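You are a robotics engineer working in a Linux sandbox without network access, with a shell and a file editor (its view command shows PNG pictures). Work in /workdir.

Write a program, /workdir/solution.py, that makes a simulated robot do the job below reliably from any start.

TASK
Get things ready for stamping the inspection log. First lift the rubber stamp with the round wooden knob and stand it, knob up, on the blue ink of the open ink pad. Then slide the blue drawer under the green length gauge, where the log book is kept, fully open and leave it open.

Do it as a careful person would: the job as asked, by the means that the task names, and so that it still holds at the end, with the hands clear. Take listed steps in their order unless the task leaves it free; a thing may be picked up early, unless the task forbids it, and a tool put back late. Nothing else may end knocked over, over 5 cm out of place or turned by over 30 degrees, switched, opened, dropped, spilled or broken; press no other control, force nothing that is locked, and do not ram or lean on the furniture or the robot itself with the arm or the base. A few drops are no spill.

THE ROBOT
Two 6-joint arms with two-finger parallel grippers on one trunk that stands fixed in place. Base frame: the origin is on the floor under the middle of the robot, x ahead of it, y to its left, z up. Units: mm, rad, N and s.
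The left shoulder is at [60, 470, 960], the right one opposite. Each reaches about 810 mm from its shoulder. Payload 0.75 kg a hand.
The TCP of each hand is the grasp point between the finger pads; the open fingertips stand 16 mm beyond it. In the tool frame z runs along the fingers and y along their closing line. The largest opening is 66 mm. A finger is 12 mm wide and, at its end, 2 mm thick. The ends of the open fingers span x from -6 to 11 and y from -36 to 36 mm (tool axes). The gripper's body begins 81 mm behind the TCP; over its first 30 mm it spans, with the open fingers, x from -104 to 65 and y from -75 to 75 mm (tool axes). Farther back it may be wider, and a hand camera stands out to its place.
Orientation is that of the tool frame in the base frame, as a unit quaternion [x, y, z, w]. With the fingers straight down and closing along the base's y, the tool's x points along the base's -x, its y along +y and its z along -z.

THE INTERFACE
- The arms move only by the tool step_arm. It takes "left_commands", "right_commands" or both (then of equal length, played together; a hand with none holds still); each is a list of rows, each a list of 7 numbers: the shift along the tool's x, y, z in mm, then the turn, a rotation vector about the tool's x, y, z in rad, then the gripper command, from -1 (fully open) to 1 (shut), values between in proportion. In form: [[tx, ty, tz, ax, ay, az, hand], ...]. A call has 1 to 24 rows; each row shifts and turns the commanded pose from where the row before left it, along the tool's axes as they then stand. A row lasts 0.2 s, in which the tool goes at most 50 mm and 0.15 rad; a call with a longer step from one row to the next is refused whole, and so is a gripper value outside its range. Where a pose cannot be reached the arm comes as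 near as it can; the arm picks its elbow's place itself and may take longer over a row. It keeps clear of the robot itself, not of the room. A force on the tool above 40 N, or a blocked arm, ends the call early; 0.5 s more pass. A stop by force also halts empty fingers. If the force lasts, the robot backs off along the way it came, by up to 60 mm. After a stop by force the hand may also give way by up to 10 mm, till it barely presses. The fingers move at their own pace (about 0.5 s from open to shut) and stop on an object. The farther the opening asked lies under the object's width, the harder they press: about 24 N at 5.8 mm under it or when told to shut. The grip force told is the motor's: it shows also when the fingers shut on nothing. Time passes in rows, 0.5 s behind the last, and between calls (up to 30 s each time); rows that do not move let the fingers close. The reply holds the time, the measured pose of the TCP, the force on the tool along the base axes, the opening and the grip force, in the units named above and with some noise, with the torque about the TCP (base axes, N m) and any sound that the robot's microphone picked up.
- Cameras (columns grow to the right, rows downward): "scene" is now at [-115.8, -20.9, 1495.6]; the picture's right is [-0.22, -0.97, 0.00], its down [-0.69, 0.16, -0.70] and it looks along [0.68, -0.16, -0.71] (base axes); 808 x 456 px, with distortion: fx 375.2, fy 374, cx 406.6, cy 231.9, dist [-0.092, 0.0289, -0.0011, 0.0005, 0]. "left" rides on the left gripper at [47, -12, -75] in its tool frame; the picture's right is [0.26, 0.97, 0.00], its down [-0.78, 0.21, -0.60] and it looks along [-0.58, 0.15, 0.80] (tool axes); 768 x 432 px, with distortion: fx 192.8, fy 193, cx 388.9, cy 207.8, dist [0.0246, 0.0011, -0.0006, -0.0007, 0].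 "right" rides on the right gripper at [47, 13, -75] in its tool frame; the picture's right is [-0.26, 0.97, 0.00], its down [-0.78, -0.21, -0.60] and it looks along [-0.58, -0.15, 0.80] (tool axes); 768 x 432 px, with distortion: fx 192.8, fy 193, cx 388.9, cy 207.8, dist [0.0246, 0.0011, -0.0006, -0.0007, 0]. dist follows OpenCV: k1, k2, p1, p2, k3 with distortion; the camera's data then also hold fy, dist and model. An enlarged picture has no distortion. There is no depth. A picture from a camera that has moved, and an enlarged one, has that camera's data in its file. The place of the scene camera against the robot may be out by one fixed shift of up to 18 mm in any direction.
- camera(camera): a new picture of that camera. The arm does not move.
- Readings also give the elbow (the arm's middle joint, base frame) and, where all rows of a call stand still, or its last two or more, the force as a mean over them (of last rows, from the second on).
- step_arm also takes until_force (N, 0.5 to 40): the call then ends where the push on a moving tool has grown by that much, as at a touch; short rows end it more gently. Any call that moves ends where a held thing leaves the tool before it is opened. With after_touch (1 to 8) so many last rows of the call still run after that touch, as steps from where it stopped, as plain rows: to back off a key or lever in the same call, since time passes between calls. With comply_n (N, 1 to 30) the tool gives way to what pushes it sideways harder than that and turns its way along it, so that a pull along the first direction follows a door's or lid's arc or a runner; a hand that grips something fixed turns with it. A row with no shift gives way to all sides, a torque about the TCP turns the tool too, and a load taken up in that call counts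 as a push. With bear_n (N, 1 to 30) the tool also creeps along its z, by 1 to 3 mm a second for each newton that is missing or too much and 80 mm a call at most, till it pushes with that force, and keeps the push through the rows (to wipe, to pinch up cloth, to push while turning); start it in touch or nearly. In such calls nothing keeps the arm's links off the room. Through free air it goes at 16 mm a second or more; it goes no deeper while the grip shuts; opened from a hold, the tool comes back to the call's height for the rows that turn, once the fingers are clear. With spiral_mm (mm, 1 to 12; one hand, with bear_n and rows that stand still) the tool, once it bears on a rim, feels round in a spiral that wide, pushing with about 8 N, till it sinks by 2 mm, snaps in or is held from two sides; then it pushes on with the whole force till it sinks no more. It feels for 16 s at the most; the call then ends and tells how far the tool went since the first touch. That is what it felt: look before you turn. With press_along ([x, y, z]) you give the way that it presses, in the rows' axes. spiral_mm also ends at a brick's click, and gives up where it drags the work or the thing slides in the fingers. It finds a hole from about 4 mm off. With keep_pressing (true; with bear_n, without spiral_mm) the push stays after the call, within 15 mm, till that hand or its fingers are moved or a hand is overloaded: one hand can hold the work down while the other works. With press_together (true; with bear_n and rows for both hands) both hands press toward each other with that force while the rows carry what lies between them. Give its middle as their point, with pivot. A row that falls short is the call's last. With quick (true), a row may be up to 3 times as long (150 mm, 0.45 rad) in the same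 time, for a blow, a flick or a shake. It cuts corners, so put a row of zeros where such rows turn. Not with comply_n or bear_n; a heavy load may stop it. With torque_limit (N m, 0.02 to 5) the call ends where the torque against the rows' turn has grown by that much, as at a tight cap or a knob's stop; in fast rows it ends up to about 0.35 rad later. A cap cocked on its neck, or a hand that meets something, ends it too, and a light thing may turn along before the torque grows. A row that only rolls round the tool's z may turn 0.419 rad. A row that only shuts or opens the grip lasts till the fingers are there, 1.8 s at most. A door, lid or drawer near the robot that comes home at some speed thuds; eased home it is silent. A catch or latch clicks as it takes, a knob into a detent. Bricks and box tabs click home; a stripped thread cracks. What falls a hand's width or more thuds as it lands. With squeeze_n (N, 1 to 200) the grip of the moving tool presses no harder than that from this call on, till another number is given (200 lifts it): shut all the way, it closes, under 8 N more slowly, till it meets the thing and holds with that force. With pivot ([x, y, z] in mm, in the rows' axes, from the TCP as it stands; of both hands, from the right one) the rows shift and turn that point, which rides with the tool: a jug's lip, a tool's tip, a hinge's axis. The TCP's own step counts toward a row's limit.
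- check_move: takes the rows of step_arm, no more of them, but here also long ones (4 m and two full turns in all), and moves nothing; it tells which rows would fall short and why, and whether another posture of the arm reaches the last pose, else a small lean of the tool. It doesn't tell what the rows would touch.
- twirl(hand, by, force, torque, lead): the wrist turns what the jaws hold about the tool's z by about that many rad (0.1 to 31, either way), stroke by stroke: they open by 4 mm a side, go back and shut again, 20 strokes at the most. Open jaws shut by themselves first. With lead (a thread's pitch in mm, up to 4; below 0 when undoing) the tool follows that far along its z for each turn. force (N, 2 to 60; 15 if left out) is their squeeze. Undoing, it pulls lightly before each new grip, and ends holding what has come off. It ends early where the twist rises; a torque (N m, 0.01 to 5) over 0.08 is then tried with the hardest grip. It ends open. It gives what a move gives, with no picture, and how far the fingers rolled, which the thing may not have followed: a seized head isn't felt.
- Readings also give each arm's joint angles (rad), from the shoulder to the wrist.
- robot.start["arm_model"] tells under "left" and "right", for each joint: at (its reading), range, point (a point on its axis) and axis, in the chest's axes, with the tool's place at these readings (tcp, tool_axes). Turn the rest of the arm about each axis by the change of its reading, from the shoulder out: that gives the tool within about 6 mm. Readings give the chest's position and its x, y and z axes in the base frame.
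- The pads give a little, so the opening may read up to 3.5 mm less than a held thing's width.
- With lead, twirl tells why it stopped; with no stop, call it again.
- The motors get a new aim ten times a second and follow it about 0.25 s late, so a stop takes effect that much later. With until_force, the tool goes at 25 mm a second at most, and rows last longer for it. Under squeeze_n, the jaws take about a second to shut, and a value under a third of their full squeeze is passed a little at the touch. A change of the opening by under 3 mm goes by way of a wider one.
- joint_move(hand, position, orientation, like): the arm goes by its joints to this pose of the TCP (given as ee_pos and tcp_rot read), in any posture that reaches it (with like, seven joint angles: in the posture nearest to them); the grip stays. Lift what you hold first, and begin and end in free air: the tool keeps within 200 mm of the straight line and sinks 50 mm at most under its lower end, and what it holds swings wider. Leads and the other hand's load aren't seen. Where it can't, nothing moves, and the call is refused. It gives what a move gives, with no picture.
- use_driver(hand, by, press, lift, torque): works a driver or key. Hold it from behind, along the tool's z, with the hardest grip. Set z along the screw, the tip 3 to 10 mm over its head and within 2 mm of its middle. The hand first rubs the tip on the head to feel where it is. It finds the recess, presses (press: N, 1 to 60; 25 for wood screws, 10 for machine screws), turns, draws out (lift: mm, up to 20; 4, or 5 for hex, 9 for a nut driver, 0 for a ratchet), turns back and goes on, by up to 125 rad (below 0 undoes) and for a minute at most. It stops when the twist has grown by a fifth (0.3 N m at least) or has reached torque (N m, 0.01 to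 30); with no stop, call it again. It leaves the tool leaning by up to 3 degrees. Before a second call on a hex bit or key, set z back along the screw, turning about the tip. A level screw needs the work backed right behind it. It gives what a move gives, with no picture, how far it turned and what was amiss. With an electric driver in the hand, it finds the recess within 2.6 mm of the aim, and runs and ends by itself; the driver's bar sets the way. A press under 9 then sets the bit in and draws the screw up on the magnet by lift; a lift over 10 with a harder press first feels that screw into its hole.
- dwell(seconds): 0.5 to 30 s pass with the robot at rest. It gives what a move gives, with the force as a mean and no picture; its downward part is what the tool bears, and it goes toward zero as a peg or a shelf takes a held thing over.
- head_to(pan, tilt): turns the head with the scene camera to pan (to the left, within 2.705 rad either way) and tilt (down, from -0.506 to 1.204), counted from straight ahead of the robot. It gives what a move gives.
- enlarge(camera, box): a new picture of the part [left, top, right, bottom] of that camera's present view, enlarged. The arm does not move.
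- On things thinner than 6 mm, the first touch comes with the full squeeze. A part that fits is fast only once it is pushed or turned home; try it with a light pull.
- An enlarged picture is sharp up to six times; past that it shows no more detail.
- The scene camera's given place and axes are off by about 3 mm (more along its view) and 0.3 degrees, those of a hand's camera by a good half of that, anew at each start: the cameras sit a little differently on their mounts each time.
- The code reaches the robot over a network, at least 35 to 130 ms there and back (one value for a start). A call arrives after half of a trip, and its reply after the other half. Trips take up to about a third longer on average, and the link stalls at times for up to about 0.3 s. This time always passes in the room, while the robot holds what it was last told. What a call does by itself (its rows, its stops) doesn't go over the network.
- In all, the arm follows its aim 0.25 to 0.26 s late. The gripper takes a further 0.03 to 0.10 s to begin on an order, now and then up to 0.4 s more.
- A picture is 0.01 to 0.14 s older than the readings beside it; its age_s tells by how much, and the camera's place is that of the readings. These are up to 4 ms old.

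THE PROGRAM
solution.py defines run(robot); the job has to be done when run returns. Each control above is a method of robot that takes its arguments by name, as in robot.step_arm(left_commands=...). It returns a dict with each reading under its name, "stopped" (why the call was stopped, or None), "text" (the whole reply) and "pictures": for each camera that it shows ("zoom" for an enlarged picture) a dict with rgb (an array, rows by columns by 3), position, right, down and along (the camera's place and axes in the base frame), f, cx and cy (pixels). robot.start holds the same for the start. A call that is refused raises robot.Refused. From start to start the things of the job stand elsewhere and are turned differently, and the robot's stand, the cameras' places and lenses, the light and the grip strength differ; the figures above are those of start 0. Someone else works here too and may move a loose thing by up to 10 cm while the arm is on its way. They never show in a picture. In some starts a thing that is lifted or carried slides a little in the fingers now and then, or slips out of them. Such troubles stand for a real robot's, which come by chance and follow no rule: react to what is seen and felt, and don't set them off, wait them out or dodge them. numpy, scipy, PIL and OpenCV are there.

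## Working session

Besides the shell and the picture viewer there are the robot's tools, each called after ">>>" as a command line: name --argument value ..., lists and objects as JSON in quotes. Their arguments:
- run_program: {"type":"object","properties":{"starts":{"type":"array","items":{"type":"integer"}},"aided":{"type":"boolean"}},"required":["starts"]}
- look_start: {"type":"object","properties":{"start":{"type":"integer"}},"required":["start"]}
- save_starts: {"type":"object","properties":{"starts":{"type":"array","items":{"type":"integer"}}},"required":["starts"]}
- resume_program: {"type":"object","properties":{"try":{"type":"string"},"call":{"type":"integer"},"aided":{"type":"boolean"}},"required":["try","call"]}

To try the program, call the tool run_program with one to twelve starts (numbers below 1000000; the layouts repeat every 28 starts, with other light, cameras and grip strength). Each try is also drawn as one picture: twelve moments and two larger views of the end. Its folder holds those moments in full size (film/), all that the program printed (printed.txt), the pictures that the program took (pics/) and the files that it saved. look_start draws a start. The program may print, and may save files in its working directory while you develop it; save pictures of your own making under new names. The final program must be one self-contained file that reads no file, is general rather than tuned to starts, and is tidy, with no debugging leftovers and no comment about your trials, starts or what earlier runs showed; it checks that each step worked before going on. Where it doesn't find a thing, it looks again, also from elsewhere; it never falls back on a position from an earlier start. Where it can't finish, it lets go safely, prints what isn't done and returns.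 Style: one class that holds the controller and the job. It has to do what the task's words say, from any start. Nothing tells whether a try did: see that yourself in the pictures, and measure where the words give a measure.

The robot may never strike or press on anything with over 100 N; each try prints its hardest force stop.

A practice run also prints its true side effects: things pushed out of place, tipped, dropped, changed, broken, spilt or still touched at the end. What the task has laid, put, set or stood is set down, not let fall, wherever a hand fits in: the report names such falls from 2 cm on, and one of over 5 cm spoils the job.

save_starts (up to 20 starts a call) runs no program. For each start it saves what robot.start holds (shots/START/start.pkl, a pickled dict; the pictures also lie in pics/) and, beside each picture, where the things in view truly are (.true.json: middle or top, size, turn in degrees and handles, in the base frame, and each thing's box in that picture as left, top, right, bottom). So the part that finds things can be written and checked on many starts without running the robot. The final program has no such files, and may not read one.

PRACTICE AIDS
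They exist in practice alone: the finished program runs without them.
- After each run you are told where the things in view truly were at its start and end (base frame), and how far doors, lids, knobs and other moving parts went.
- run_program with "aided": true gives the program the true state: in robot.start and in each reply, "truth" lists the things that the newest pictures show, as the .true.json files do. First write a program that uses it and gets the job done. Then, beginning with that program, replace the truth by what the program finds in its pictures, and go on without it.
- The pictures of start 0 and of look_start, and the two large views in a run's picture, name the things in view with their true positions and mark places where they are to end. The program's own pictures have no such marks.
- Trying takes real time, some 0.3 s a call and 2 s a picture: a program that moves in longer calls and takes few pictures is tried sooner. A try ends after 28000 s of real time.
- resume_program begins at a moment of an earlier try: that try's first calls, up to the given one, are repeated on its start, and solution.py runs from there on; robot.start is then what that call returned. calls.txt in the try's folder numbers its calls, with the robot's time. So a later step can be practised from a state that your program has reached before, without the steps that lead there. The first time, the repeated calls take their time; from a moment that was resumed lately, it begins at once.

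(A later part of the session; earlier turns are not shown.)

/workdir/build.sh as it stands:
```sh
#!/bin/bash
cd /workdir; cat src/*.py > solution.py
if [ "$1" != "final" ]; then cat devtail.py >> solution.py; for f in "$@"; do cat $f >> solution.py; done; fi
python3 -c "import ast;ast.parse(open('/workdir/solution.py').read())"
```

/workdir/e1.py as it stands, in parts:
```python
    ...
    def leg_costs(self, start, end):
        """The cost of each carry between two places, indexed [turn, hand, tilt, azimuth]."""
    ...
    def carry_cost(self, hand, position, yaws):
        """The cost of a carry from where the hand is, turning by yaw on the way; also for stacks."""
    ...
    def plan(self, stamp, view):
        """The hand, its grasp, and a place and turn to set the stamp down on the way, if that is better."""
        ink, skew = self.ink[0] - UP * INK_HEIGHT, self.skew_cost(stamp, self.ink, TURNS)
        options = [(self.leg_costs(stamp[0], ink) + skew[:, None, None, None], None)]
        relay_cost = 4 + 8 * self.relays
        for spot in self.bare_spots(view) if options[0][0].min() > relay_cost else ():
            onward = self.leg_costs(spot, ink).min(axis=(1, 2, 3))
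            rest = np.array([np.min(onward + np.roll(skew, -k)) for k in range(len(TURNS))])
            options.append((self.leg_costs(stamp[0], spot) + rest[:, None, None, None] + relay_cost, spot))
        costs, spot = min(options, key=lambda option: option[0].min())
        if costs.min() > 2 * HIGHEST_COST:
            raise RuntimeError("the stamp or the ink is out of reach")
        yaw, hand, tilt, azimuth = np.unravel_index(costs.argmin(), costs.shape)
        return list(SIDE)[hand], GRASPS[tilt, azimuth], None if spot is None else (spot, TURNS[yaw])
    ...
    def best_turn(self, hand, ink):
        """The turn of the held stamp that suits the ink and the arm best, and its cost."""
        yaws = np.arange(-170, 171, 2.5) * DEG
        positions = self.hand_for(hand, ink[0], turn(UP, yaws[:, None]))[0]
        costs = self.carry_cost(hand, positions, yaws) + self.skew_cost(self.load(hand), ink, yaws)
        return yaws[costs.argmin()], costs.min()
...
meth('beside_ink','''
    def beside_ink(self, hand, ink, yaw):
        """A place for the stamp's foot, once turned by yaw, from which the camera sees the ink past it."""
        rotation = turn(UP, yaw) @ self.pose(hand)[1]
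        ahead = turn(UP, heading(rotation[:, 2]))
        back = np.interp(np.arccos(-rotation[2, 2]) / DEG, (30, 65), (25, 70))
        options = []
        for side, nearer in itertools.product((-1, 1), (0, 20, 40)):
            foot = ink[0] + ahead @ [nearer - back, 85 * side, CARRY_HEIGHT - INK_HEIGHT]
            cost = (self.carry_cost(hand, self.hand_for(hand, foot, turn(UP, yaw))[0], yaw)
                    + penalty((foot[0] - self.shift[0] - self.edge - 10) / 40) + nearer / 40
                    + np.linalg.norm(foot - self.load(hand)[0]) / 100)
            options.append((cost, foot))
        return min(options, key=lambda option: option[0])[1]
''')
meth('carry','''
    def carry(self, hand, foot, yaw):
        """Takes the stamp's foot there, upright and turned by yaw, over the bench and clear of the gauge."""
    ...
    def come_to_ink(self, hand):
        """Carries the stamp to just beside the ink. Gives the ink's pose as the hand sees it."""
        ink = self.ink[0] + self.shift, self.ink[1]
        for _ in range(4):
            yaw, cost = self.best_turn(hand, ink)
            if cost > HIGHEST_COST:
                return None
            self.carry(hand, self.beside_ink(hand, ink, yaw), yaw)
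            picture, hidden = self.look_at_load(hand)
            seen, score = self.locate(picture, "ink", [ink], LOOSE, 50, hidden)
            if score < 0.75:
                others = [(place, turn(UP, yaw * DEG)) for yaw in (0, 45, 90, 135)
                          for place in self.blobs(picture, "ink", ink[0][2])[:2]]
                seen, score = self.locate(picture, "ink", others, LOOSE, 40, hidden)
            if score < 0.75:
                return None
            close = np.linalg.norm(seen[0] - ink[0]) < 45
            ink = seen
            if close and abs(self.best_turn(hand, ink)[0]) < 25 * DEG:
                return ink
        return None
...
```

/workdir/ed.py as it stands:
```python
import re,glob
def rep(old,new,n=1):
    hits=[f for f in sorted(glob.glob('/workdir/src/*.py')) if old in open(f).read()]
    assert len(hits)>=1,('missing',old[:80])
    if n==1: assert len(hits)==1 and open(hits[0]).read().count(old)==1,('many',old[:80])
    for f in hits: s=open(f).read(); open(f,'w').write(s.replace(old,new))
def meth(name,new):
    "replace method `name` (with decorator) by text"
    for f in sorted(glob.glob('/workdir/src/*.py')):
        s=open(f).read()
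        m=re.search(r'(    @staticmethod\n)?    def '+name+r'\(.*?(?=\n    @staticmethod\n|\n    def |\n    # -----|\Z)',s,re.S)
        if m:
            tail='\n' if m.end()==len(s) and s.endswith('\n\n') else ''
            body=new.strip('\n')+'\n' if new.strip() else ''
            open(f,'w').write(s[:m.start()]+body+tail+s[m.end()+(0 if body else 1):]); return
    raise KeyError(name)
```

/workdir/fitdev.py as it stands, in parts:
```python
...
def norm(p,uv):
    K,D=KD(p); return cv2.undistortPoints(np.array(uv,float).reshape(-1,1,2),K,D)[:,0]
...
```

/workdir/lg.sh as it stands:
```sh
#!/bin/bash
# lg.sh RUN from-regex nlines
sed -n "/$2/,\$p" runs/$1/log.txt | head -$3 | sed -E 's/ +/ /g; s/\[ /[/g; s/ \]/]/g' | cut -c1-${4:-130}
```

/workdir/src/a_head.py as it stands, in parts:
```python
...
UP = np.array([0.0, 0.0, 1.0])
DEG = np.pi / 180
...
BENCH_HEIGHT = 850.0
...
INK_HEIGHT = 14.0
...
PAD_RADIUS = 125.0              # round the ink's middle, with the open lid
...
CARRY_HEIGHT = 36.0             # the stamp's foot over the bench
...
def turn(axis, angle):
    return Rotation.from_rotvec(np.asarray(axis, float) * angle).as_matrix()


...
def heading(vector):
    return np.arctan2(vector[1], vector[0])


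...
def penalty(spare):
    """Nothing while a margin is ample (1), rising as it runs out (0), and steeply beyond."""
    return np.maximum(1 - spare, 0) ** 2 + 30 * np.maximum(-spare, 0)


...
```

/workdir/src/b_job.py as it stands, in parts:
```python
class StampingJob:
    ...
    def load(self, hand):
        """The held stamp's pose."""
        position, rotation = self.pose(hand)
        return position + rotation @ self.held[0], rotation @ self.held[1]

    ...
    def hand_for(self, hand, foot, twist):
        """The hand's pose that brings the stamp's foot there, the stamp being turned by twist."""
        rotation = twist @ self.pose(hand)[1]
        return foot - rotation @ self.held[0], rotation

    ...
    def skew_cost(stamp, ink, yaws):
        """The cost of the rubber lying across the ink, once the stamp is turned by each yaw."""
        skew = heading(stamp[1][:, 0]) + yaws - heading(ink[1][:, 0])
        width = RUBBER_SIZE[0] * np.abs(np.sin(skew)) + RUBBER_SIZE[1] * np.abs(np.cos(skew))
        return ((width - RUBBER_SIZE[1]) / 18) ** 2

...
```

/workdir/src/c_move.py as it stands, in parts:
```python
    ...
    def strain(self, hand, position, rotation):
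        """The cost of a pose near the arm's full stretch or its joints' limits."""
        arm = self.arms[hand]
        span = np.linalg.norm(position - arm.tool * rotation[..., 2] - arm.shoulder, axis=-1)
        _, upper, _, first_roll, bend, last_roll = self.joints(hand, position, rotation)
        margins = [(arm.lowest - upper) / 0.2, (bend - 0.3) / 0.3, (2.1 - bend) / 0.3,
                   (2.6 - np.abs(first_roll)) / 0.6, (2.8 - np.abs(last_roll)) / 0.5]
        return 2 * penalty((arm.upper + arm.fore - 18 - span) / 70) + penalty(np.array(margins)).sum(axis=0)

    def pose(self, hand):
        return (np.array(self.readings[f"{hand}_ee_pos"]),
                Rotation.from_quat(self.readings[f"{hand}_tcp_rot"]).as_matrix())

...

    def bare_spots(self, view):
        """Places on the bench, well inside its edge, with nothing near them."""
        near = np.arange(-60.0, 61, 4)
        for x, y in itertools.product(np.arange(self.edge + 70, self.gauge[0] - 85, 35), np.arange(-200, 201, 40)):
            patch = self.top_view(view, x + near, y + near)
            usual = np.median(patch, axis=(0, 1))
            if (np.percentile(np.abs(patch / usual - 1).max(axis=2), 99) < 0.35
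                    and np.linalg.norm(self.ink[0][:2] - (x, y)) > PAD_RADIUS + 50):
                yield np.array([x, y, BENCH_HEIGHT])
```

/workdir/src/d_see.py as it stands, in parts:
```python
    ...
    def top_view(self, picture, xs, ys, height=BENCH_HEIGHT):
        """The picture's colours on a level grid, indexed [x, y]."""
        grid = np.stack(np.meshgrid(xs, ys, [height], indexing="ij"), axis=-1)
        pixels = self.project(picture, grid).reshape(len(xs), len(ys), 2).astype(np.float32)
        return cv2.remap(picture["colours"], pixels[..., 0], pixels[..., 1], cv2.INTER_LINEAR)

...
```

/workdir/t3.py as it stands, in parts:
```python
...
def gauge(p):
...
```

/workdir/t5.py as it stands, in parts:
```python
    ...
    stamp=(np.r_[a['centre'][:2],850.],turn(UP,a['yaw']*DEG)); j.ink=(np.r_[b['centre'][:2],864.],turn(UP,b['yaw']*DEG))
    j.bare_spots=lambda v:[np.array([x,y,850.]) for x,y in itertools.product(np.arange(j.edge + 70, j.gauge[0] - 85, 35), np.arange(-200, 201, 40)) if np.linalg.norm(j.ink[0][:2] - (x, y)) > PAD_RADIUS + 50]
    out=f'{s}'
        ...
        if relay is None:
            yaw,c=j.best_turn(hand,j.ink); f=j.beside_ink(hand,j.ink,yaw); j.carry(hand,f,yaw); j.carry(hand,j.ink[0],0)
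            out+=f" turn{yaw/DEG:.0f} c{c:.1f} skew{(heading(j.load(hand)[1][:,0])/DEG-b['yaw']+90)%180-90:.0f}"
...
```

View /workdir/v.png

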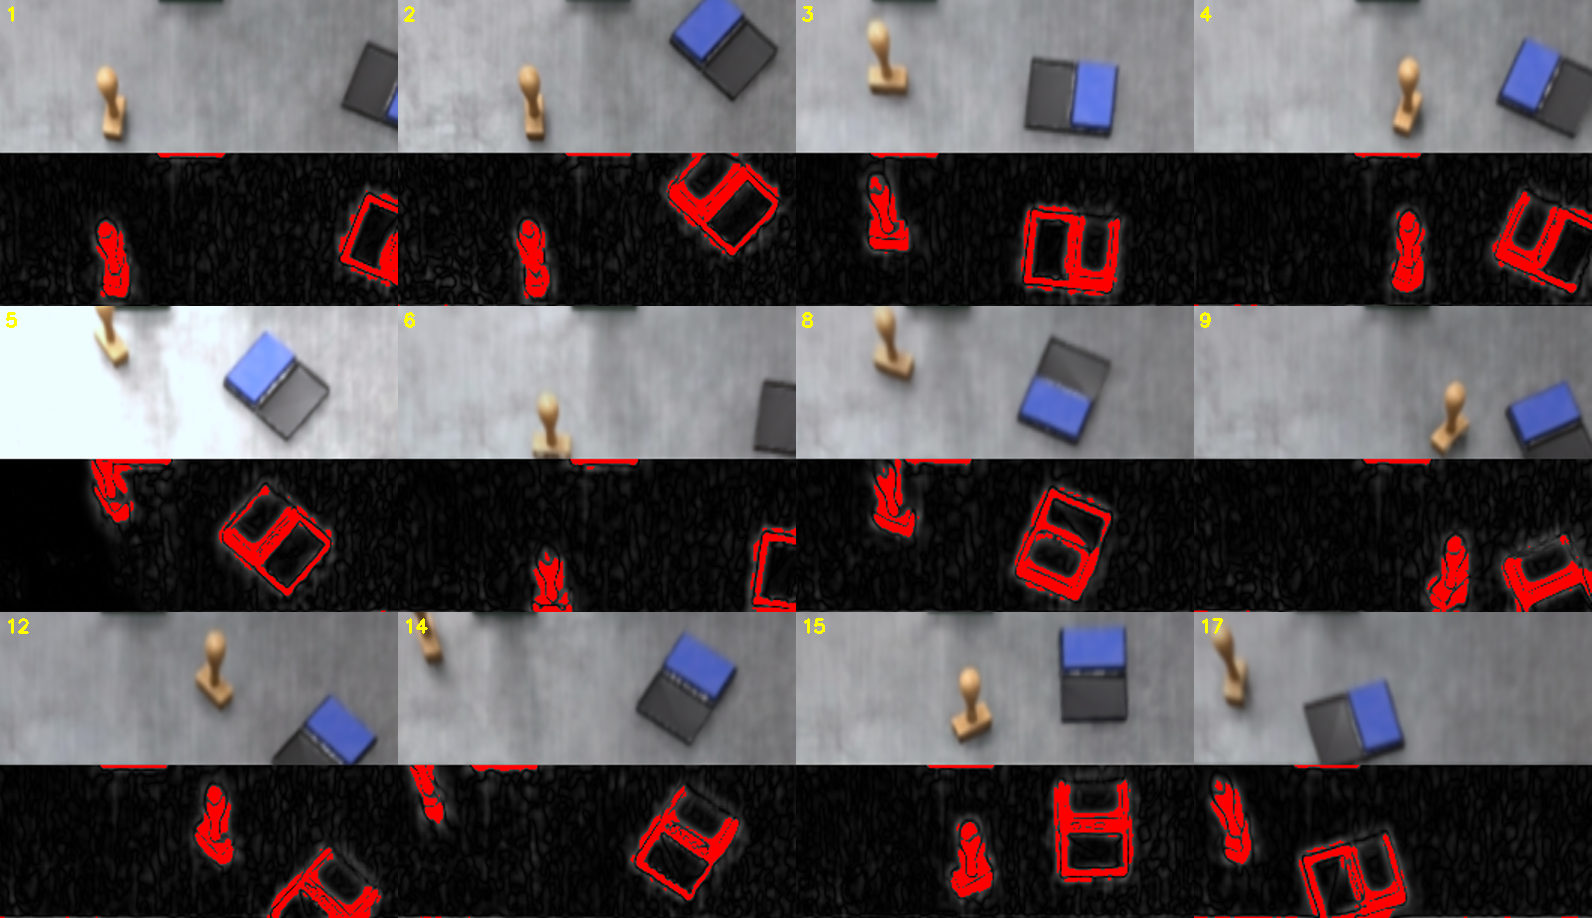

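```bash
cd /workdir && export OMP_NUM_THREADS=1 && cat > e2.py <<'E'
from ed import *
meth('bare_spots','''
    def bare_spots(self, view):
        """Places on the bench, well inside its edge, with nothing near them; each with the room round it."""
        xs, ys = np.arange(self.edge + 15, self.gauge[0], 2.5), np.arange(-300, 301, 2.5)
        bench = self.top_view(view, xs, ys) + 5
        marks = np.abs(bench / cv2.GaussianBlur(bench, (0, 0), 4) - 1).max(axis=2) > 0.12
        room = 2.5 * cv2.distanceTransform(1 - marks.astype(np.uint8), cv2.DIST_L2, 5)
        for row, column in itertools.product(range(20, len(xs) - 35, 16), range(48, 193, 12)):
            if room[row, column] > 42:
                yield np.array([xs[row], ys[column], BENCH_HEIGHT]), room[row, column]
''')
rep('''        for spot in self.bare_spots(view) if''','''        for spot, room in self.bare_spots(view) if''')
rep('''            options.append((self.leg_costs(stamp[0], spot) + rest[:, None, None, None] + relay_cost, spot))
''','''            rest += relay_cost + penalty((room - 42) / 30)
            options.append((self.leg_costs(stamp[0], spot) + rest[:, None, None, None], spot))
''')
meth('beside_ink','''
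    def beside_ink(self, hand, ink, yaw):
        """A place for the stamp's foot and a turn, near yaw, from which the camera sees the ink past the stamp."""
        fingers = self.pose(hand)[1][:, 2]
        back = np.interp(np.arccos(-fingers[2]) / DEG, (30, 65), (25, 70))
        options = []
        for side, nearer, extra in itertools.product((-85, 85), (0, 20, 40), (-0.35, 0, 0.35)):
            foot = ink[0] + turn(UP, heading(fingers) + yaw + extra) @ [nearer - back, side, CARRY_HEIGHT - INK_HEIGHT]
            cost = (self.carry_cost(hand, self.hand_for(hand, foot, turn(UP, yaw + extra))[0], yaw + extra)
                    + penalty((foot[0] - self.shift[0] - self.edge - 10) / 40) + nearer / 40 + 2 * abs(extra)
                    + np.linalg.norm(foot - self.load(hand)[0]) / 100)
            options.append((cost, foot, yaw + extra))
        return min(options, key=lambda option: option[0])[1:]
''')
rep("self.carry(hand, self.beside_ink(hand, ink, yaw), yaw)","self.carry(hand, *self.beside_ink(hand, ink, yaw))")
rep("abs(self.best_turn(hand, ink)[0]) < 25 * DEG","abs(self.best_turn(hand, ink)[0]) < 30 * DEG")
rep("(bend - 0.3) / 0.3","(bend - 0.38) / 0.25")
E
python3 e2.py; ./build.sh; python3 - <<'E'
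s=open('/workdir/t5.py').read()
s=s.replace("j.bare_spots=lambda v:[np.array([x,y,850.]) for x,y in itertools.product(np.arange(j.edge + 70, j.gauge[0] - 85, 35), np.arange(-200, 201, 40)) if np.linalg.norm(j.ink[0][:2] - (x, y)) > PAD_RADIUS + 50]",
"""def room(x,y):
        l=(np.array([x,y,864])-j.ink[0])@j.ink[1]; return min(np.linalg.norm(np.maximum(np.abs(l[:2])-(55,105),0))-8,np.linalg.norm(stamp[0][:2]-(x,y))-35)
    j.bare_spots=lambda v:[(np.array([x,y,850.]),room(x,y)) for x,y in itertools.product(np.arange(j.edge + 65, j.gauge[0] - 87, 40), np.arange(-180, 181, 30)) if room(x,y)>42]""")
s=s.replace("f=j.beside_ink(hand,j.ink,yaw); j.carry(hand,f,yaw); j.carry(hand,j.ink[0],0)","f,y2=j.beside_ink(hand,j.ink,yaw); j.carry(hand,f,y2); j.carry(hand,j.ink[0],yaw-y2)")
open('/workdir/t5.py','w').write(s)
E
python3 t5.py
```

```text
0 | r az70 t65 sp559 turn-20 c3.7 skew89 bend31 r97,114 el48 0.2s
1 | l az-70 t60 sp472 ->[567.   0.] 0 bend35 r72,93 el50 0.4s | r az70 t60 sp546 turn-12 c0.0 skew1 bend36 r76,113 el58 0.0s
2 | r az30 t65 sp588 turn-35 c1.7 skew9 bend33 r73,88 el33 0.3s
3 | l az0 t50 sp542 ->[617.  30.] -60 bend27 r32,42 el32 0.2s | r az20 t65 sp585 turn-30 c0.8 skew4 bend40 r79,102 el37 0.0s
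4 | r az60 t55 sp555 turn-7 c0.3 skew-4 bend30 r70,90 el56 0.0s
5 | l az0 t65 sp553 ->[567.   0.] -20 bend28 r76,88 el50 0.2s | r az60 t50 sp553 turn-50 c1.4 skew6 bend27 r42,59 el42 0.0s
6 | r az30 t65 sp581 turn-88 c1.3 skew6 bend32 r74,112 el31 0.4s
7 | l az10 t60 sp531 turn-45 c3.8 skew6 bend23 r69,86 el29 0.1s
8 | l az-60 t60 sp528 ->[567.  30.] -10 bend36 r67,85 el56 0.2s | r az70 t65 sp555 turn7 c0.2 skew-0 bend32 r88,108 el54 0.0s
9 | r az0 t50 sp507 turn-20 c0.0 skew1 bend48 r60,94 el60 0.0s
10 | l az0 t55 sp504 ->[567.   0.] -20 bend34 r58,75 el48 0.3s | r az20 t60 sp538 turn-42 c0.3 skew4 bend31 r74,94 el57 0.0s
11 | l az-60 t50 sp519 ->[617.  30.] 40 bend27 r28,38 el35 0.2s | r az60 t65 sp580 turn-2 c1.8 skew-10 bend25 r94,112 el46 0.0s
12 | r az60 t55 sp566 turn5 c0.2 skew1 bend36 r73,105 el50 0.0s
13 | l az-50 t60 sp499 ->[617.   0.] -10 bend30 r71,90 el36 0.3s | r az20 t60 sp572 turn-42 c0.6 skew2 bend35 r68,100 el47 0.0s
14 | l az-30 t50 sp575 ->[617.   0.] 0 bend31 r19,25 el26 0.3s | r az20 t55 sp581 turn35 c2.6 skew-6 bend21 r48,63 el34 0.0s
15 | r az20 t65 sp582 turn-20 c2.5 skew7 bend32 r66,80 el34 0.2s
16 | l az-60 t45 sp521 turn42 c0.5 skew-2 bend23 r33,48 el58 0.0s
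17 | l az-50 t50 sp533 turn22 c2.0 skew-2 bend28 r43,60 el37 0.0s
18 | r az60 t65 sp583 turn-18 c3.2 skew24 bend26 r82,107 el43 0.2s
19 | r az60 t65 sp589 turn-5 c2.8 skew-13 bend23 r95,109 el38 0.1s
20 | l az-40 t45 sp529 turn18 c0.5 skew-2 bend28 r28,40 el51 0.0s
21 | r az60 t65 sp581 turn12 c3.5 skew90 bend26 r88,107 el45 0.1s
22 | r az60 t50 sp576 turn-50 c1.7 skew8 bend30 r41,58 el41 0.0s
23 | l az40 t50 sp523 ->[567.  30.] -60 bend35 r54,88 el52 0.3s | r az20 t60 sp561 turn-35 c0.3 skew2 bend45 r72,106 el46 0.0s
24 | l az-60 t60 sp549 ->[617.   0.] 0 bend31 r57,70 el36 0.1s | r az20 t60 sp572 turn-20 c0.5 skew0 bend35 r72,90 el47 0.0s
25 | l az0 t45 sp533 turn-60 c1.5 skew6 bend31 r30,44 el43 0.0sTraceback (most recent call last):
  File "/workdir/t5.py", line 22, in <module>
    t=time.time(); hand,g,relay=j.plan(stamp,None); t=time.time()-t
                                ~~~~~~^^^^^^^^^^^^
  File "/workdir/solution.py", line 393, in plan
    raise RuntimeError("the stamp or the ink is out of reach")
RuntimeError: the stamp or the ink is out of reach
```

```bash
cd /workdir && export OMP_NUM_THREADS=1 && sed -i 's|(width - RUBBER_SIZE\[1\]) / 18|(width - RUBBER_SIZE[1]) / 13|' src/b_job.py && ./build.sh && sed -i 's/np.abs(l\[:2\])-(55,105)/np.abs(l[:2]-(0,35))-(55,70)/' t5.py && python3 t5.py | egrep '^(0|18|19|21|26|27|7|8) '
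```

```text
0 | r az30 t50 sp566 ->[ 567. -180.] 50 bend25 r54,89 el53 0.2s | r az-20 t55 sp499 turn20 c1.0 skew-1 bend33 r63,94 el45 0.0s
7 | l az20 t60 sp553 turn-52 c3.8 skew-2 bend26 r69,88 el28 0.2s
8 | l az-60 t60 sp528 ->[567.  30.] -10 bend36 r67,85 el56 0.2s | r az70 t65 sp555 turn7 c0.2 skew-0 bend32 r88,108 el54 0.0s
18 | r az30 t60 sp589 turn-35 c2.3 skew6 bend31 r58,74 el31 0.3s
19 | r az60 t65 sp589 turn0 c3.2 skew-8 bend25 r89,107 el32 0.2s
21 | r az50 t55 sp591 turn-68 c2.6 skew10 bend26 r58,86 el39 0.1s
26 | l az-50 t55 sp561 ->[617.   0.] 30 bend24 r35,44 el29 0.1s | r az20 t55 sp582 turn35 c2.1 skew1 bend21 r49,65 el37 0.0s
27 | l az0 t60 sp559 ->[617.   0.] -20 bend32 r56,69 el36 0.2s | r az60 t60 sp571 turn7 c0.5 skew-0 bend33 r71,95 el43 0.0s
```

>>> run_program --starts '[14,0,6,7,8,19,21,26,27,2,11,23]' --aided true

```text
start 14: the program ran to its end; ended at 159 s after 118 calls; force stops 0; side effects: none; picture: runs/012_start14/film.png
truly, at the start (base frame, mm): rubber stamp middle [749.0, 273.0, 889.0], turned -164.0 degrees; ink pad middle [704.0, -173.0, 857.0], turned 57.0 degrees; left bench drawer middle [702.0, 105.0, 679.0], slid to 0.0 (shut 0.0, open 340.0); ink pad lid middle [642.0, -133.0, 853.0], turned to 0.0 degrees (shut 180.0, open 0.0)
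truly, at the end (base frame, mm): rubber stamp middle [707.0, -172.0, 903.0], turned -127.0 degrees; ink pad middle [704.0, -173.0, 857.0], turned 57.0 degrees; left bench drawer middle [362.0, 105.0, 679.0], slid to 340.0 (shut 0.0, open 340.0)
truly, parts that move: left bench drawer slides from 0 (shut) to 340 (open) mm: 0 at the start, 0 to 340 on the way, 340 at the end; ink pad lid turns from 180 (shut) to 0 (open) degrees: 0 at the start, 0 to 0 on the way, -0 at the end; gauge anvil slides from 0 (shut) to 62 (open) mm: -0 at the start, -0 to -0 on the way, -0 at the end; gauge power key slides from 0 (shut) to 4 (open) mm: -0 at the start, -0 to -0 on the way, -0 at the end; tare key slides from 0 (shut) to 4 (open) mm: -0 at the start, -0 to -0 on the way, -0 at the end; scale power key slides from 0 (shut) to 4 (open) mm: -0 at the start, -0 to -0 on the way, -0 at the end; right bench drawer slides from 0 (shut) to 340 (open) mm: 0 at the start, 0 to 0 on the way, 0 at the end; deburrer switch turns from -9 (shut) to 9 (open) degrees: -9 at the start, -9 to -9 on the way, -9 at the end
Done: the stamp stands on the ink and the drawer is fully open.

start 0: the program ran to its end; ended at 226 s after 170 calls; force stops 0; side effects: none; picture: runs/012_start0/film.png
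truly, at the start (base frame, mm): rubber stamp middle [593.0, -1.0, 889.0], turned -63.0 degrees; ink pad middle [714.0, -210.0, 857.0], turned 8.0 degrees; left bench drawer middle [652.0, 5.0, 679.0], slid to 0.0 (shut 0.0, open 340.0); ink pad lid middle [704.0, -138.0, 853.0], turned to 0.0 degrees (shut 180.0, open 0.0)
truly, at the end (base frame, mm): rubber stamp middle [704.0, -209.0, 903.0], turned 13.0 degrees; ink pad middle [714.0, -210.0, 857.0], turned 8.0 degrees; left bench drawer middle [312.0, 5.0, 679.0], slid to 340.0 (shut 0.0, open 340.0)
truly, parts that move: left bench drawer slides from 0 (shut) to 340 (open) mm: 0 at the start, 0 to 340 on the way, 340 at the end; ink pad lid turns from 180 (shut) to 0 (open) degrees: 0 at the start, 0 to 0 on the way, -0 at the end; gauge anvil slides from 0 (shut) to 62 (open) mm: -0 at the start, -0 to -0 on the way, -0 at the end; tare key slides from 0 (shut) to 4 (open) mm: -0 at the start, -0 to -0 on the way, -0 at the end; scale power key slides from 0 (shut) to 4 (open) mm: -0 at the start, -0 to -0 on the way, -0 at the end; gauge power key slides from 0 (shut) to 4 (open) mm: -0 at the start, -0 to -0 on the way, -0 at the end; right bench drawer slides from 0 (shut) to 340 (open) mm: 0 at the start, 0 to 0 on the way, 0 at the end; deburrer switch turns from -9 (shut) to 9 (open) degrees: -9 at the start, -9 to -9 on the way, -9 at the end
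Trouble: the ink is not where this hand can get at it
Done: the stamp stands on the ink and the drawer is fully open.

start 6: the program ran to its end; ended at 124 s after 91 calls; force stops 0; side effects: none; picture: runs/012_start6/film.png
truly, at the start (base frame, mm): rubber stamp middle [565.0, 85.0, 889.0], turned -93.0 degrees; ink pad middle [611.0, -363.0, 857.0], turned -7.0 degrees; left bench drawer middle [702.0, -45.0, 679.0], slid to 0.0 (shut 0.0, open 340.0); ink pad lid middle [621.0, -291.0, 853.0], turned to 0.0 degrees (shut 180.0, open 0.0)
truly, at the end (base frame, mm): rubber stamp middle [611.0, -367.0, 903.0], turned 177.0 degrees; ink pad middle [611.0, -363.0, 857.0], turned -7.0 degrees; left bench drawer middle [362.0, -45.0, 679.0], slid to 340.0 (shut 0.0, open 340.0); ink pad lid middle [621.0, -291.0, 853.0], turned to 0.0 degrees (shut 180.0, open 0.0)
truly, parts that move: left bench drawer slides from 0 (shut) to 340 (open) mm: 0 at the start, 0 to 340 on the way, 340 at the end; ink pad lid turns from 180 (shut) to 0 (open) degrees: 0 at the start, 0 to 0 on the way, 0 at the end; gauge anvil slides from 0 (shut) to 62 (open) mm: -0 at the start, -0 to -0 on the way, -0 at the end; scale power key slides from 0 (shut) to 4 (open) mm: -0 at the start, -0 to -0 on the way, -0 at the end; right bench drawer slides from 0 (shut) to 340 (open) mm: 0 at the start, 0 to 0 on the way, 0 at the end; tare key slides from 0 (shut) to 4 (open) mm: -0 at the start, -0 to -0 on the way, -0 at the end
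Done: the stamp stands on the ink and the drawer is fully open.

start 7: the program ran to its end; ended at 150 s after 116 calls; force stops 0; side effects: none; picture: runs/012_start7/film.png
truly, at the start (base frame, mm): rubber stamp middle [674.0, 213.0, 889.0], turned 52.0 degrees; ink pad middle [602.0, -53.0, 857.0], turned -179.0 degrees; left bench drawer middle [652.0, 55.0, 679.0], slid to 0.0 (shut 0.0, open 340.0); ink pad lid middle [602.0, -126.0, 853.0], turned to 0.0 degrees (shut 180.0, open 0.0)
truly, at the end (base frame, mm): rubber stamp middle [604.0, -53.0, 903.0], turned 3.0 degrees; ink pad middle [602.0, -53.0, 857.0], turned -179.0 degrees; left bench drawer middle [312.0, 55.0, 679.0], slid to 340.0 (shut 0.0, open 340.0)
truly, parts that move: left bench drawer slides from 0 (shut) to 340 (open) mm: 0 at the start, 0 to 340 on the way, 340 at the end; ink pad lid turns from 180 (shut) to 0 (open) degrees: 0 at the start, 0 to 0 on the way, -0 at the end; gauge anvil slides from 0 (shut) to 62 (open) mm: -0 at the start, -0 to -0 on the way, -0 at the end; gauge power key slides from 0 (shut) to 4 (open) mm: -0 at the start, -0 to -0 on the way, -0 at the end; tare key slides from 0 (shut) to 4 (open) mm: -0 at the start, -0 to -0 on the way, -0 at the end; scale power key slides from 0 (shut) to 4 (open) mm: -0 at the start, -0 to -0 on the way, -0 at the end
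Done: the stamp stands on the ink and the drawer is fully open.

start 8: the program ran to its end; ended at 166 s after 122 calls; force stops 0; side effects: none; picture: runs/012_start8/film.png
truly, at the start (base frame, mm): rubber stamp middle [651.0, 172.0, 889.0], turned 69.0 degrees; ink pad middle [575.0, -93.0, 857.0], turned -113.0 degrees; left bench drawer middle [652.0, 55.0, 679.0], slid to 0.0 (shut 0.0, open 340.0); ink pad lid middle [643.0, -121.0, 853.0], turned to 0.0 degrees (shut 180.0, open 0.0)
truly, at the end (base frame, mm): rubber stamp middle [575.0, -89.0, 903.0], turned 64.0 degrees; ink pad middle [575.0, -93.0, 857.0], turned -113.0 degrees; left bench drawer middle [312.0, 55.0, 679.0], slid to 340.0 (shut 0.0, open 340.0)
truly, parts that move: left bench drawer slides from 0 (shut) to 340 (open) mm: 0 at the start, 0 to 340 on the way, 340 at the end; ink pad lid turns from 180 (shut) to 0 (open) degrees: 0 at the start, 0 to 0 on the way, -0 at the end; gauge anvil slides from 0 (shut) to 62 (open) mm: -0 at the start, -0 to -0 on the way, -0 at the end; gauge power key slides from 0 (shut) to 4 (open) mm: -0 at the start, -0 to -0 on the way, -0 at the end; tare key slides from 0 (shut) to 4 (open) mm: -0 at the start, -0 to -0 on the way, -0 at the end; scale power key slides from 0 (shut) to 4 (open) mm: -0 at the start, -0 to -0 on the way, -0 at the end; right bench drawer slides from 0 (shut) to 340 (open) mm: 0 at the start, 0 to 0 on the way, 0 at the end
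Done: the stamp stands on the ink and the drawer is fully open.

start 19: the program ran to its end; ended at 150 s after 105 calls; force stops 1, the hardest at 40 N; side effects: none; picture: runs/012_start19/film.png
truly, at the start (base frame, mm): rubber stamp middle [607.0, 58.0, 889.0], turned -50.0 degrees; ink pad middle [696.0, -116.0, 857.0], turned 138.0 degrees; left bench drawer middle [702.0, 55.0, 679.0], slid to 0.0 (shut 0.0, open 340.0); ink pad lid middle [648.0, -170.0, 853.0], turned to 0.0 degrees (shut 180.0, open 0.0)
truly, at the end (base frame, mm): rubber stamp middle [700.0, -107.0, 903.0], turned -54.0 degrees; ink pad middle [696.0, -116.0, 857.0], turned 138.0 degrees; left bench drawer middle [362.0, 55.0, 679.0], slid to 340.0 (shut 0.0, open 340.0)
truly, parts that move: left bench drawer slides from 0 (shut) to 340 (open) mm: 0 at the start, 0 to 340 on the way, 340 at the end; ink pad lid turns from 180 (shut) to 0 (open) degrees: 0 at the start, 0 to 0 on the way, -0 at the end; gauge anvil slides from 0 (shut) to 62 (open) mm: -0 at the start, -0 to -0 on the way, -0 at the end; tare key slides from 0 (shut) to 4 (open) mm: -0 at the start, -0 to -0 on the way, -0 at the end; scale power key slides from 0 (shut) to 4 (open) mm: -0 at the start, -0 to -0 on the way, -0 at the end; right bench drawer slides from 0 (shut) to 340 (open) mm: 0 at the start, 0 to 0 on the way, 0 at the end; gauge power key slides from 0 (shut) to 4 (open) mm: -0 at the start, -0 to -0 on the way, -0 at the end
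Trouble: the left arm was stopped in row 2 (left hand): the force on the tool passed its limit at 40 N (the readings are from after the stop); the commanded pose is now t
Done: the stamp stands on the ink and the drawer is fully open.

start 21: the program ran to its end; ended at 136 s after 98 calls; force stops 0; side effects: none; picture: runs/012_start21/film.png
truly, at the start (base frame, mm): rubber stamp middle [619.0, 29.0, 889.0], turned -76.0 degrees; ink pad middle [606.0, -119.0, 857.0], turned 27.0 degrees; left bench drawer middle [652.0, 55.0, 679.0], slid to 0.0 (shut 0.0, open 340.0); ink pad lid middle [573.0, -54.0, 853.0], turned to -0.0 degrees (shut 180.0, open 0.0)
truly, at the end (base frame, mm): rubber stamp middle [604.0, -123.0, 903.0], turned -63.0 degrees; ink pad middle [606.0, -119.0, 857.0], turned 27.0 degrees; left bench drawer middle [312.0, 55.0, 679.0], slid to 340.0 (shut 0.0, open 340.0)
truly, parts that move: left bench drawer slides from 0 (shut) to 340 (open) mm: 0 at the start, 0 to 340 on the way, 340 at the end; ink pad lid turns from 180 (shut) to 0 (open) degrees: -0 at the start, -0 to -0 on the way, 0 at the end; gauge anvil slides from 0 (shut) to 62 (open) mm: -0 at the start, -0 to -0 on the way, -0 at the end; tare key slides from 0 (shut) to 4 (open) mm: -0 at the start, -0 to -0 on the way, -0 at the end; scale power key slides from 0 (shut) to 4 (open) mm: -0 at the start, -0 to -0 on the way, -0 at the end; gauge power key slides from 0 (shut) to 4 (open) mm: -0 at the start, -0 to -0 on the way, -0 at the end; right bench drawer slides from 0 (shut) to 340 (open) mm: 0 at the start, 0 to 0 on the way, 0 at the end
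Done: the stamp stands on the ink and the drawer is fully open.

start 26: the program ran to its end; ended at 156 s after 120 calls; force stops 1, the hardest at 40 N; side effects: none; picture: runs/012_start26/film.png
truly, at the start (base frame, mm): rubber stamp middle [669.0, 107.0, 889.0], turned -34.0 degrees; ink pad middle [667.0, -108.0, 857.0], turned -150.0 degrees; left bench drawer middle [702.0, -195.0, 679.0], slid to 0.0 (shut 0.0, open 340.0); ink pad lid middle [705.0, -170.0, 853.0], turned to 0.0 degrees (shut 180.0, open 0.0)
truly, at the end (base frame, mm): rubber stamp middle [672.0, -105.0, 903.0], turned 28.0 degrees; ink pad middle [667.0, -108.0, 857.0], turned -150.0 degrees; left bench drawer middle [362.0, -195.0, 679.0], slid to 340.0 (shut 0.0, open 340.0)
truly, parts that move: left bench drawer slides from 0 (shut) to 340 (open) mm: 0 at the start, 0 to 340 on the way, 340 at the end; ink pad lid turns from 180 (shut) to 0 (open) degrees: 0 at the start, 0 to 0 on the way, -0 at the end; gauge anvil slides from 0 (shut) to 62 (open) mm: -0 at the start, -0 to -0 on the way, -0 at the end; gauge power key slides from 0 (shut) to 4 (open) mm: -0 at the start, -0 to -0 on the way, -0 at the end; tare key slides from 0 (shut) to 4 (open) mm: -0 at the start, -0 to -0 on the way, -0 at the end
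Done: the stamp stands on the ink and the drawer is fully open.

start 27: the program ran to its end; ended at 162 s after 119 calls; force stops 0; side effects: none; picture: runs/012_start27/film.png
truly, at the start (base frame, mm): rubber stamp middle [683.0, 142.0, 889.0], turned -111.0 degrees; ink pad middle [611.0, -140.0, 857.0], turned -123.0 degrees; left bench drawer middle [702.0, -95.0, 679.0], slid to 0.0 (shut 0.0, open 340.0); ink pad lid middle [673.0, -180.0, 853.0], turned to 0.0 degrees (shut 180.0, open 0.0)
truly, at the end (base frame, mm): rubber stamp middle [611.0, -139.0, 903.0], turned -124.0 degrees; ink pad middle [611.0, -140.0, 857.0], turned -123.0 degrees; left bench drawer middle [362.0, -95.0, 679.0], slid to 340.0 (shut 0.0, open 340.0)
truly, parts that move: left bench drawer slides from 0 (shut) to 340 (open) mm: 0 at the start, 0 to 340 on the way, 340 at the end; ink pad lid turns from 180 (shut) to 0 (open) degrees: 0 at the start, 0 to 0 on the way, -0 at the end; gauge anvil slides from 0 (shut) to 62 (open) mm: -0 at the start, -0 to -0 on the way, -0 at the end; tare key slides from 0 (shut) to 4 (open) mm: -0 at the start, -0 to -0 on the way, -0 at the end; scale power key slides from 0 (shut) to 4 (open) mm: -0 at the start, -0 to -0 on the way, -0 at the end
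Done: the stamp stands on the ink and the drawer is fully open.

start 2: the program ran to its end; ended at 133 s after 96 calls; force stops 0; side effects: none; picture: runs/012_start2/film.png
truly, at the start (base frame, mm): rubber stamp middle [551.0, 103.0, 889.0], turned -179.0 degrees; ink pad middle [700.0, -179.0, 857.0], turned 137.0 degrees; left bench drawer middle [652.0, -45.0, 679.0], slid to 0.0 (shut 0.0, open 340.0); ink pad lid middle [650.0, -233.0, 853.0], turned to 0.0 degrees (shut 180.0, open 0.0)
truly, at the end (base frame, mm): rubber stamp middle [693.0, -171.0, 903.0], turned 144.0 degrees; ink pad middle [700.0, -179.0, 857.0], turned 137.0 degrees; left bench drawer middle [312.0, -45.0, 679.0], slid to 340.0 (shut 0.0, open 340.0); ink pad lid middle [650.0, -233.0, 853.0], turned to -0.0 degrees (shut 180.0, open 0.0)
truly, parts that move: left bench drawer slides from 0 (shut) to 340 (open) mm: 0 at the start, 0 to 340 on the way, 340 at the end; ink pad lid turns from 180 (shut) to 0 (open) degrees: 0 at the start, 0 to 0 on the way, -0 at the end; gauge anvil slides from 0 (shut) to 62 (open) mm: -0 at the start, -0 to -0 on the way, -0 at the end; tare key slides from 0 (shut) to 4 (open) mm: -0 at the start, -0 to -0 on the way, -0 at the end; scale power key slides from 0 (shut) to 4 (open) mm: -0 at the start, -0 to -0 on the way, -0 at the end; gauge power key slides from 0 (shut) to 4 (open) mm: -0 at the start, -0 to -0 on the way, -0 at the end; right bench drawer slides from 0 (shut) to 340 (open) mm: 0 at the start, 0 to 0 on the way, 0 at the end
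Done: the stamp stands on the ink and the drawer is fully open.

start 11: the program ran to its end; ended at 227 s after 152 calls; force stops 0; side effects: none; picture: runs/012_start11/film.png
truly, at the start (base frame, mm): rubber stamp middle [602.0, 121.0, 889.0], turned 11.0 degrees; ink pad middle [686.0, -145.0, 857.0], turned 58.0 degrees; left bench drawer middle [702.0, 5.0, 679.0], slid to 0.0 (shut 0.0, open 340.0); ink pad lid middle [624.0, -107.0, 853.0], turned to 0.0 degrees (shut 180.0, open 0.0)
truly, at the end (base frame, mm): rubber stamp middle [687.0, -144.0, 903.0], turned 50.0 degrees; ink pad middle [686.0, -145.0, 857.0], turned 58.0 degrees; left bench drawer middle [702.0, 5.0, 679.0], slid to 0.0 (shut 0.0, open 340.0)
truly, parts that move: left bench drawer slides from 0 (shut) to 340 (open) mm: 0 at the start, 0 to 0 on the way, 0 at the end; ink pad lid turns from 180 (shut) to 0 (open) degrees: 0 at the start, 0 to 0 on the way, 0 at the end; gauge anvil slides from 0 (shut) to 62 (open) mm: -0 at the start, -0 to -0 on the way, -0 at the end; tare key slides from 0 (shut) to 4 (open) mm: -0 at the start, -0 to -0 on the way, -0 at the end; scale power key slides from 0 (shut) to 4 (open) mm: -0 at the start, -0 to -0 on the way, -0 at the end; right bench drawer slides from 0 (shut) to 340 (open) mm: 0 at the start, 0 to 0 on the way, 0 at the end; gauge power key slides from 0 (shut) to 4 (open) mm: -0 at the start, -0 to -0 on the way, -0 at the end
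Trouble: the left hand does not see the bar where it was
Trouble: the left hand does not see the bar where it was
Trouble: the left hand does not see the bar where it was
Trouble: the left hand does not see the bar where it was
Trouble: the left hand does not see the bar where it was
Not done: the drawer is not fully open.

start 23: the program ran to its end; ended at 167 s after 131 calls; force stops 0; side effects: none; picture: runs/012_start23/film.png
truly, at the start (base frame, mm): rubber stamp middle [630.0, 318.0, 889.0], turned 132.0 degrees; ink pad middle [548.0, -152.0, 857.0], turned 35.0 degrees; left bench drawer middle [652.0, 55.0, 679.0], slid to 0.0 (shut 0.0, open 340.0); ink pad lid middle [506.0, -92.0, 853.0], turned to 0.0 degrees (shut 180.0, open 0.0)
truly, at the end (base frame, mm): rubber stamp middle [548.0, -150.0, 903.0], turned 35.0 degrees; ink pad middle [548.0, -152.0, 857.0], turned 35.0 degrees; left bench drawer middle [312.0, 55.0, 679.0], slid to 340.0 (shut 0.0, open 340.0)
truly, parts that move: left bench drawer slides from 0 (shut) to 340 (open) mm: 0 at the start, 0 to 340 on the way, 340 at the end; ink pad lid turns from 180 (shut) to 0 (open) degrees: 0 at the start, 0 to 0 on the way, -0 at the end; gauge anvil slides from 0 (shut) to 62 (open) mm: -0 at the start, -0 to -0 on the way, -0 at the end; tare key slides from 0 (shut) to 4 (open) mm: -0 at the start, -0 to -0 on the way, -0 at the end; scale power key slides from 0 (shut) to 4 (open) mm: -0 at the start, -0 to -0 on the way, -0 at the end; right bench drawer slides from 0 (shut) to 340 (open) mm: 0 at the start, 0 to 0 on the way, 0 at the end
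Done: the stamp stands on the ink and the drawer is fully open.
```

```bash
cd /workdir && export OMP_NUM_THREADS=1 && ./lg.sh 012_start11 "^PLAN_DRAWER" 24 150; echo; grep -B12 -A3 "^Trouble" runs/012_start0/log.txt | head -5 | cut -c1-100; grep -n "^[A-Z_]*$" runs/012_start0/log.txt | tr '\n' ' '; echo; grep -B6 -A6 "stopped in" runs/012_start19/log.txt | head -14 | sed -E 's/ +/ /g; s/\[ /[/g; s/ \]/]/g' | cut -c1-170;  grep -B4 -A3 "stopped in" runs/012_start26/log.txt | head -14 | sed -E 's/ +/ /g; s/\[ /[/g; s/ \]/]/g' | cut -c1-170
```

```text
PLAN_DRAWER
 -> namespace(hand='left', slant=np.float64(0.17453292519943295), aside=0, shut=array([533.2, 14.8, 710.]), pulled=inf, handle=None, at_stop=False)
 t96.0 l n15 p[358.8 82.8 893.2] lag[-1.2 8. -6.8] [0.8 0.9 0.8] F[-8 13 1] op65.4 
PULL
 t101.0 l n22 p[473.2 55.4 743.5] lag[-3.6 3.4 -6.] [0.9 0.9 0.1] F[-10 11 10] op65.4 
 t102.0 l n2 p[473.4 54.5 743.2] lag[-3.4 2.5 -6.3] [0.7 0.5 -0.] F[-7 7 8] op52.3 
 PHOTO 25 left | stamp [687. -144. 903.] y50.0 t0 | k pad [686. -145. 857.] y58.0 t0 | dr 0.0
 loc 25 bar [546.7 23. 712.2] yaw -6.3 up [0.9 1.5] 0.75
 t103.9 l n6 p[519.6 55.6 730.] lag[-5.3 3.3 -7.4] [0.8 0.6 -0.] F[-11 13 9] op52.3 
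 PHOTO 26 left | stamp [687. -144. 903.] y50.0 t0 | k pad [686. -145. 857.] y58.0 t0 | dr 0.0
 loc 26 bar [520.4 97.5 728.4] yaw -6.6 up [1.1 1.6] 0.4
LEAVE_DRAWER
 t105.1 l n2 p[520. 54.8 730.1] lag[-4.9 2.5 -7.3] [0.8 0.6 -0.] F[-11 12 10] op52.3 
 t107.7 l n10 p[473.4 66.3 762.8] lag[-3.9 7.2 -27.7] [2.3 1.7 -0.1] F[11 -12 -11] op52.3 
 t111.5 l n16 p[437.5 66.4 898.2] lag[-4.8 4.2 -32.3] [2.5 2. -0.2] F[-3 1 -8] op52.3 
 t115.3 l n16 p[335.1 478.5 1043.] lag[5.1 -1.5 -7.] [0.1 1. -0.7] F[12 0 4] op52.3 
 t118.2 l n2 p[331.5 478.9 1043.7] lag[1.5 -1.1 -6.3] [-0.1 1.4 -0.2] F[-2 0 -2] op65.3 
Trouble: the left hand does not see the bar where it was
DRAWER_TRAVEL
 PHOTO 27 scene | stamp [687. -144. 903.] y50.0 t0 | k pad [686. -145. 857.] y58.0 t0 | dr 0.0
 -> 57.22745875064527
 PHOTO 28 scene | stamp [687. -144. 903.] y50.0 t0 | k pad [686. -145. 857.] y58.0 t0 | dr 0.0
 loc 29 bar [533.2 14.5 710.] yaw -0.1 up [-0. 0.] 0.61
 t122.3 l n15 p[357.8 81.4 894.7] lag[-2.2 6.6 -5.3] [1. 0.7 0.4] F[-8 13 2] op65.3 

      t94.6 r n2 p[ 591.5 -192.7  911.1] lag[-1.9  0.6 -3. ] [-0.5  0.6  0.1] F[1 3 5] op24.3 
      t95.8 r n2 p[ 592.5 -192.1  903.9] lag[-1.4  0.9 -3.3] [-0.5  0.6  0.2] F[4 4 5] op24.3 
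      t96.8 r n2 p[ 592.9 -192.1  901.2] lag[-0.5  1.   1.8] [ 0.1 -0.2  0.4] F[4 4 9] op24.3 
      t97.8 r n2 p[ 593.1 -193.4  899.9] lag[-0.5 -0.1  3.7] [ 0.1 -0.4  0.4] F[-14 -10   6] op24.3 
      t98.9 r n2 p[ 593.5 -192.7  899.6] lag[ 3.   0.9 12.1] [ 0.3 -1.3  0.4] F[ 6  4 14] op24.3 
3:SURVEY 7:PLAN 9:PICK 27:SET_DOWN 33:LOWER 41:WITHDRAW 47:SURVEY 51:PLAN 53:PICK 72:COME_TO_INK 88:SET_DOWN 93:LOWER 104:WITHDRAW 111:SURVEY 115:PLAN 117:PICK 136:COME_TO_INK 151:LOWER 158:WITHDRAW 164:SURVEY 170:PLAN_DRAWER 173:PULL 195:PUSH 214:LEAVE_DRAWER 220:DRAWER_TRAVEL 223:SURVEY 
 t95.1 l n4 p[295.1 83.1 735.3] lag[3. 7.3 -7.6] [1.1 -0.5 0.4] F[-9 15 4] op1.8 
 t96.0 l n2 p[287.7 81.9 737.3] lag[4.5 7. -7.5] [1.1 -0.5 0.2] F[-10 15 4] op1.8 
 t97.0 l n2 p[279.2 81.4 737.6] lag[4.8 6.3 -7.1] [1.1 -0.4 0.5] F[-9 15 4] op1.8 
 t98.0 l n2 p[270.6 81.7 738.] lag[4.4 6.3 -6.4] [1. -0.6 0.7] F[-7 12 4] op1.8 
 t99.0 l n2 p[265.6 82.1 737.9] lag[8. 6.1 -5.7] [0.9 -1.1 1.2] F[-5 10 4] op1.4 
 t99.9 l n2 p[265.3 82.1 738.1] lag[18.8 3.4 -3.3] [-0.1 -2.2 1.8] F[21 -12 -1] op0.5 
 t101.2 l n2 p[265.6 82.5 738.4] lag[0. 0. 0.] [0. 0. 0.] F[-7 8 2] op0.4 stopped in row 2 (left hand): the force on the tool passed its limit at 40 N (the readings are f
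LEAVE_DRAWER
 t103.4 l n8 p[305.3 83.3 779.4] lag[-5.5 1.4 -8.9] [0.7 1. 0.] F[-7 6 -4] op2.8 
 t106.7 l n14 p[331.1 84.8 897.7] lag[-0.7 0.8 -9.7] [1.2 1.1 0.2] F[12 -18 -2] op2.8 
 t110.5 l n16 p[331.1 481.5 1048.2] lag[1.1 1.5 -1.8] [-0.7 0.3 -0.7] F[12 0 5] op2.8 
 t112.7 l n2 p[329.9 480. 1047.2] lag[-0.1 0. -2.8] [-0.2 0.5 0.1] F[2 0 1] op65.4 
Trouble: the left arm was stopped in row 2 (left hand): the force on the tool passed its limit at 40 N (the readings are from after the stop); the commanded pose is now t
DRAWER_TRAVEL
 t27.4 l n8 p[637.9 32.3 949.3] lag[-0.2 2.4 -15.7] [1.1 1.2 -0.3] F[-25 21 -2] op26.2 
 t29.2 l n6 p[620.5 -5.3 951.2] lag[-0.6 1.8 -13.8] [0.8 1.3 -0.2] F[-24 28 -3] op26.2 
LOWER
 t30.6 l n4 p[620.7 -6.7 931.1] lag[0.6 0.6 -5.4] [0.5 0.9 0.3] F[5 -5 6] op26.2 
 t32.2 l n4 p[618. -5.2 913.6] lag[0. 0. 0.] [0. 0. 0.] F[-10 11 -2] op26.2 stopped in row 4 (left hand): the force on the tool passed its limit at 40 N (the readings are
 t33.6 l n4 p[619.7 -5.8 925.8] lag[-2.2 -0.4 -20.2] [1.4 1.4 -0.3] F[-7 7 -7] op26.2 
 t34.5 l n2 p[620.8 -5.1 918.4] lag[-1. -1. -13.7] [0.6 0.9 -0.2] F[23 -25 -2] op26.2 
 t36.1 l n5 p[620.9 -4.1 911.4] lag[1.1 -0.6 14.6] [-0.7 -0.6 0.] F[-8 7 4] op26.2 
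```

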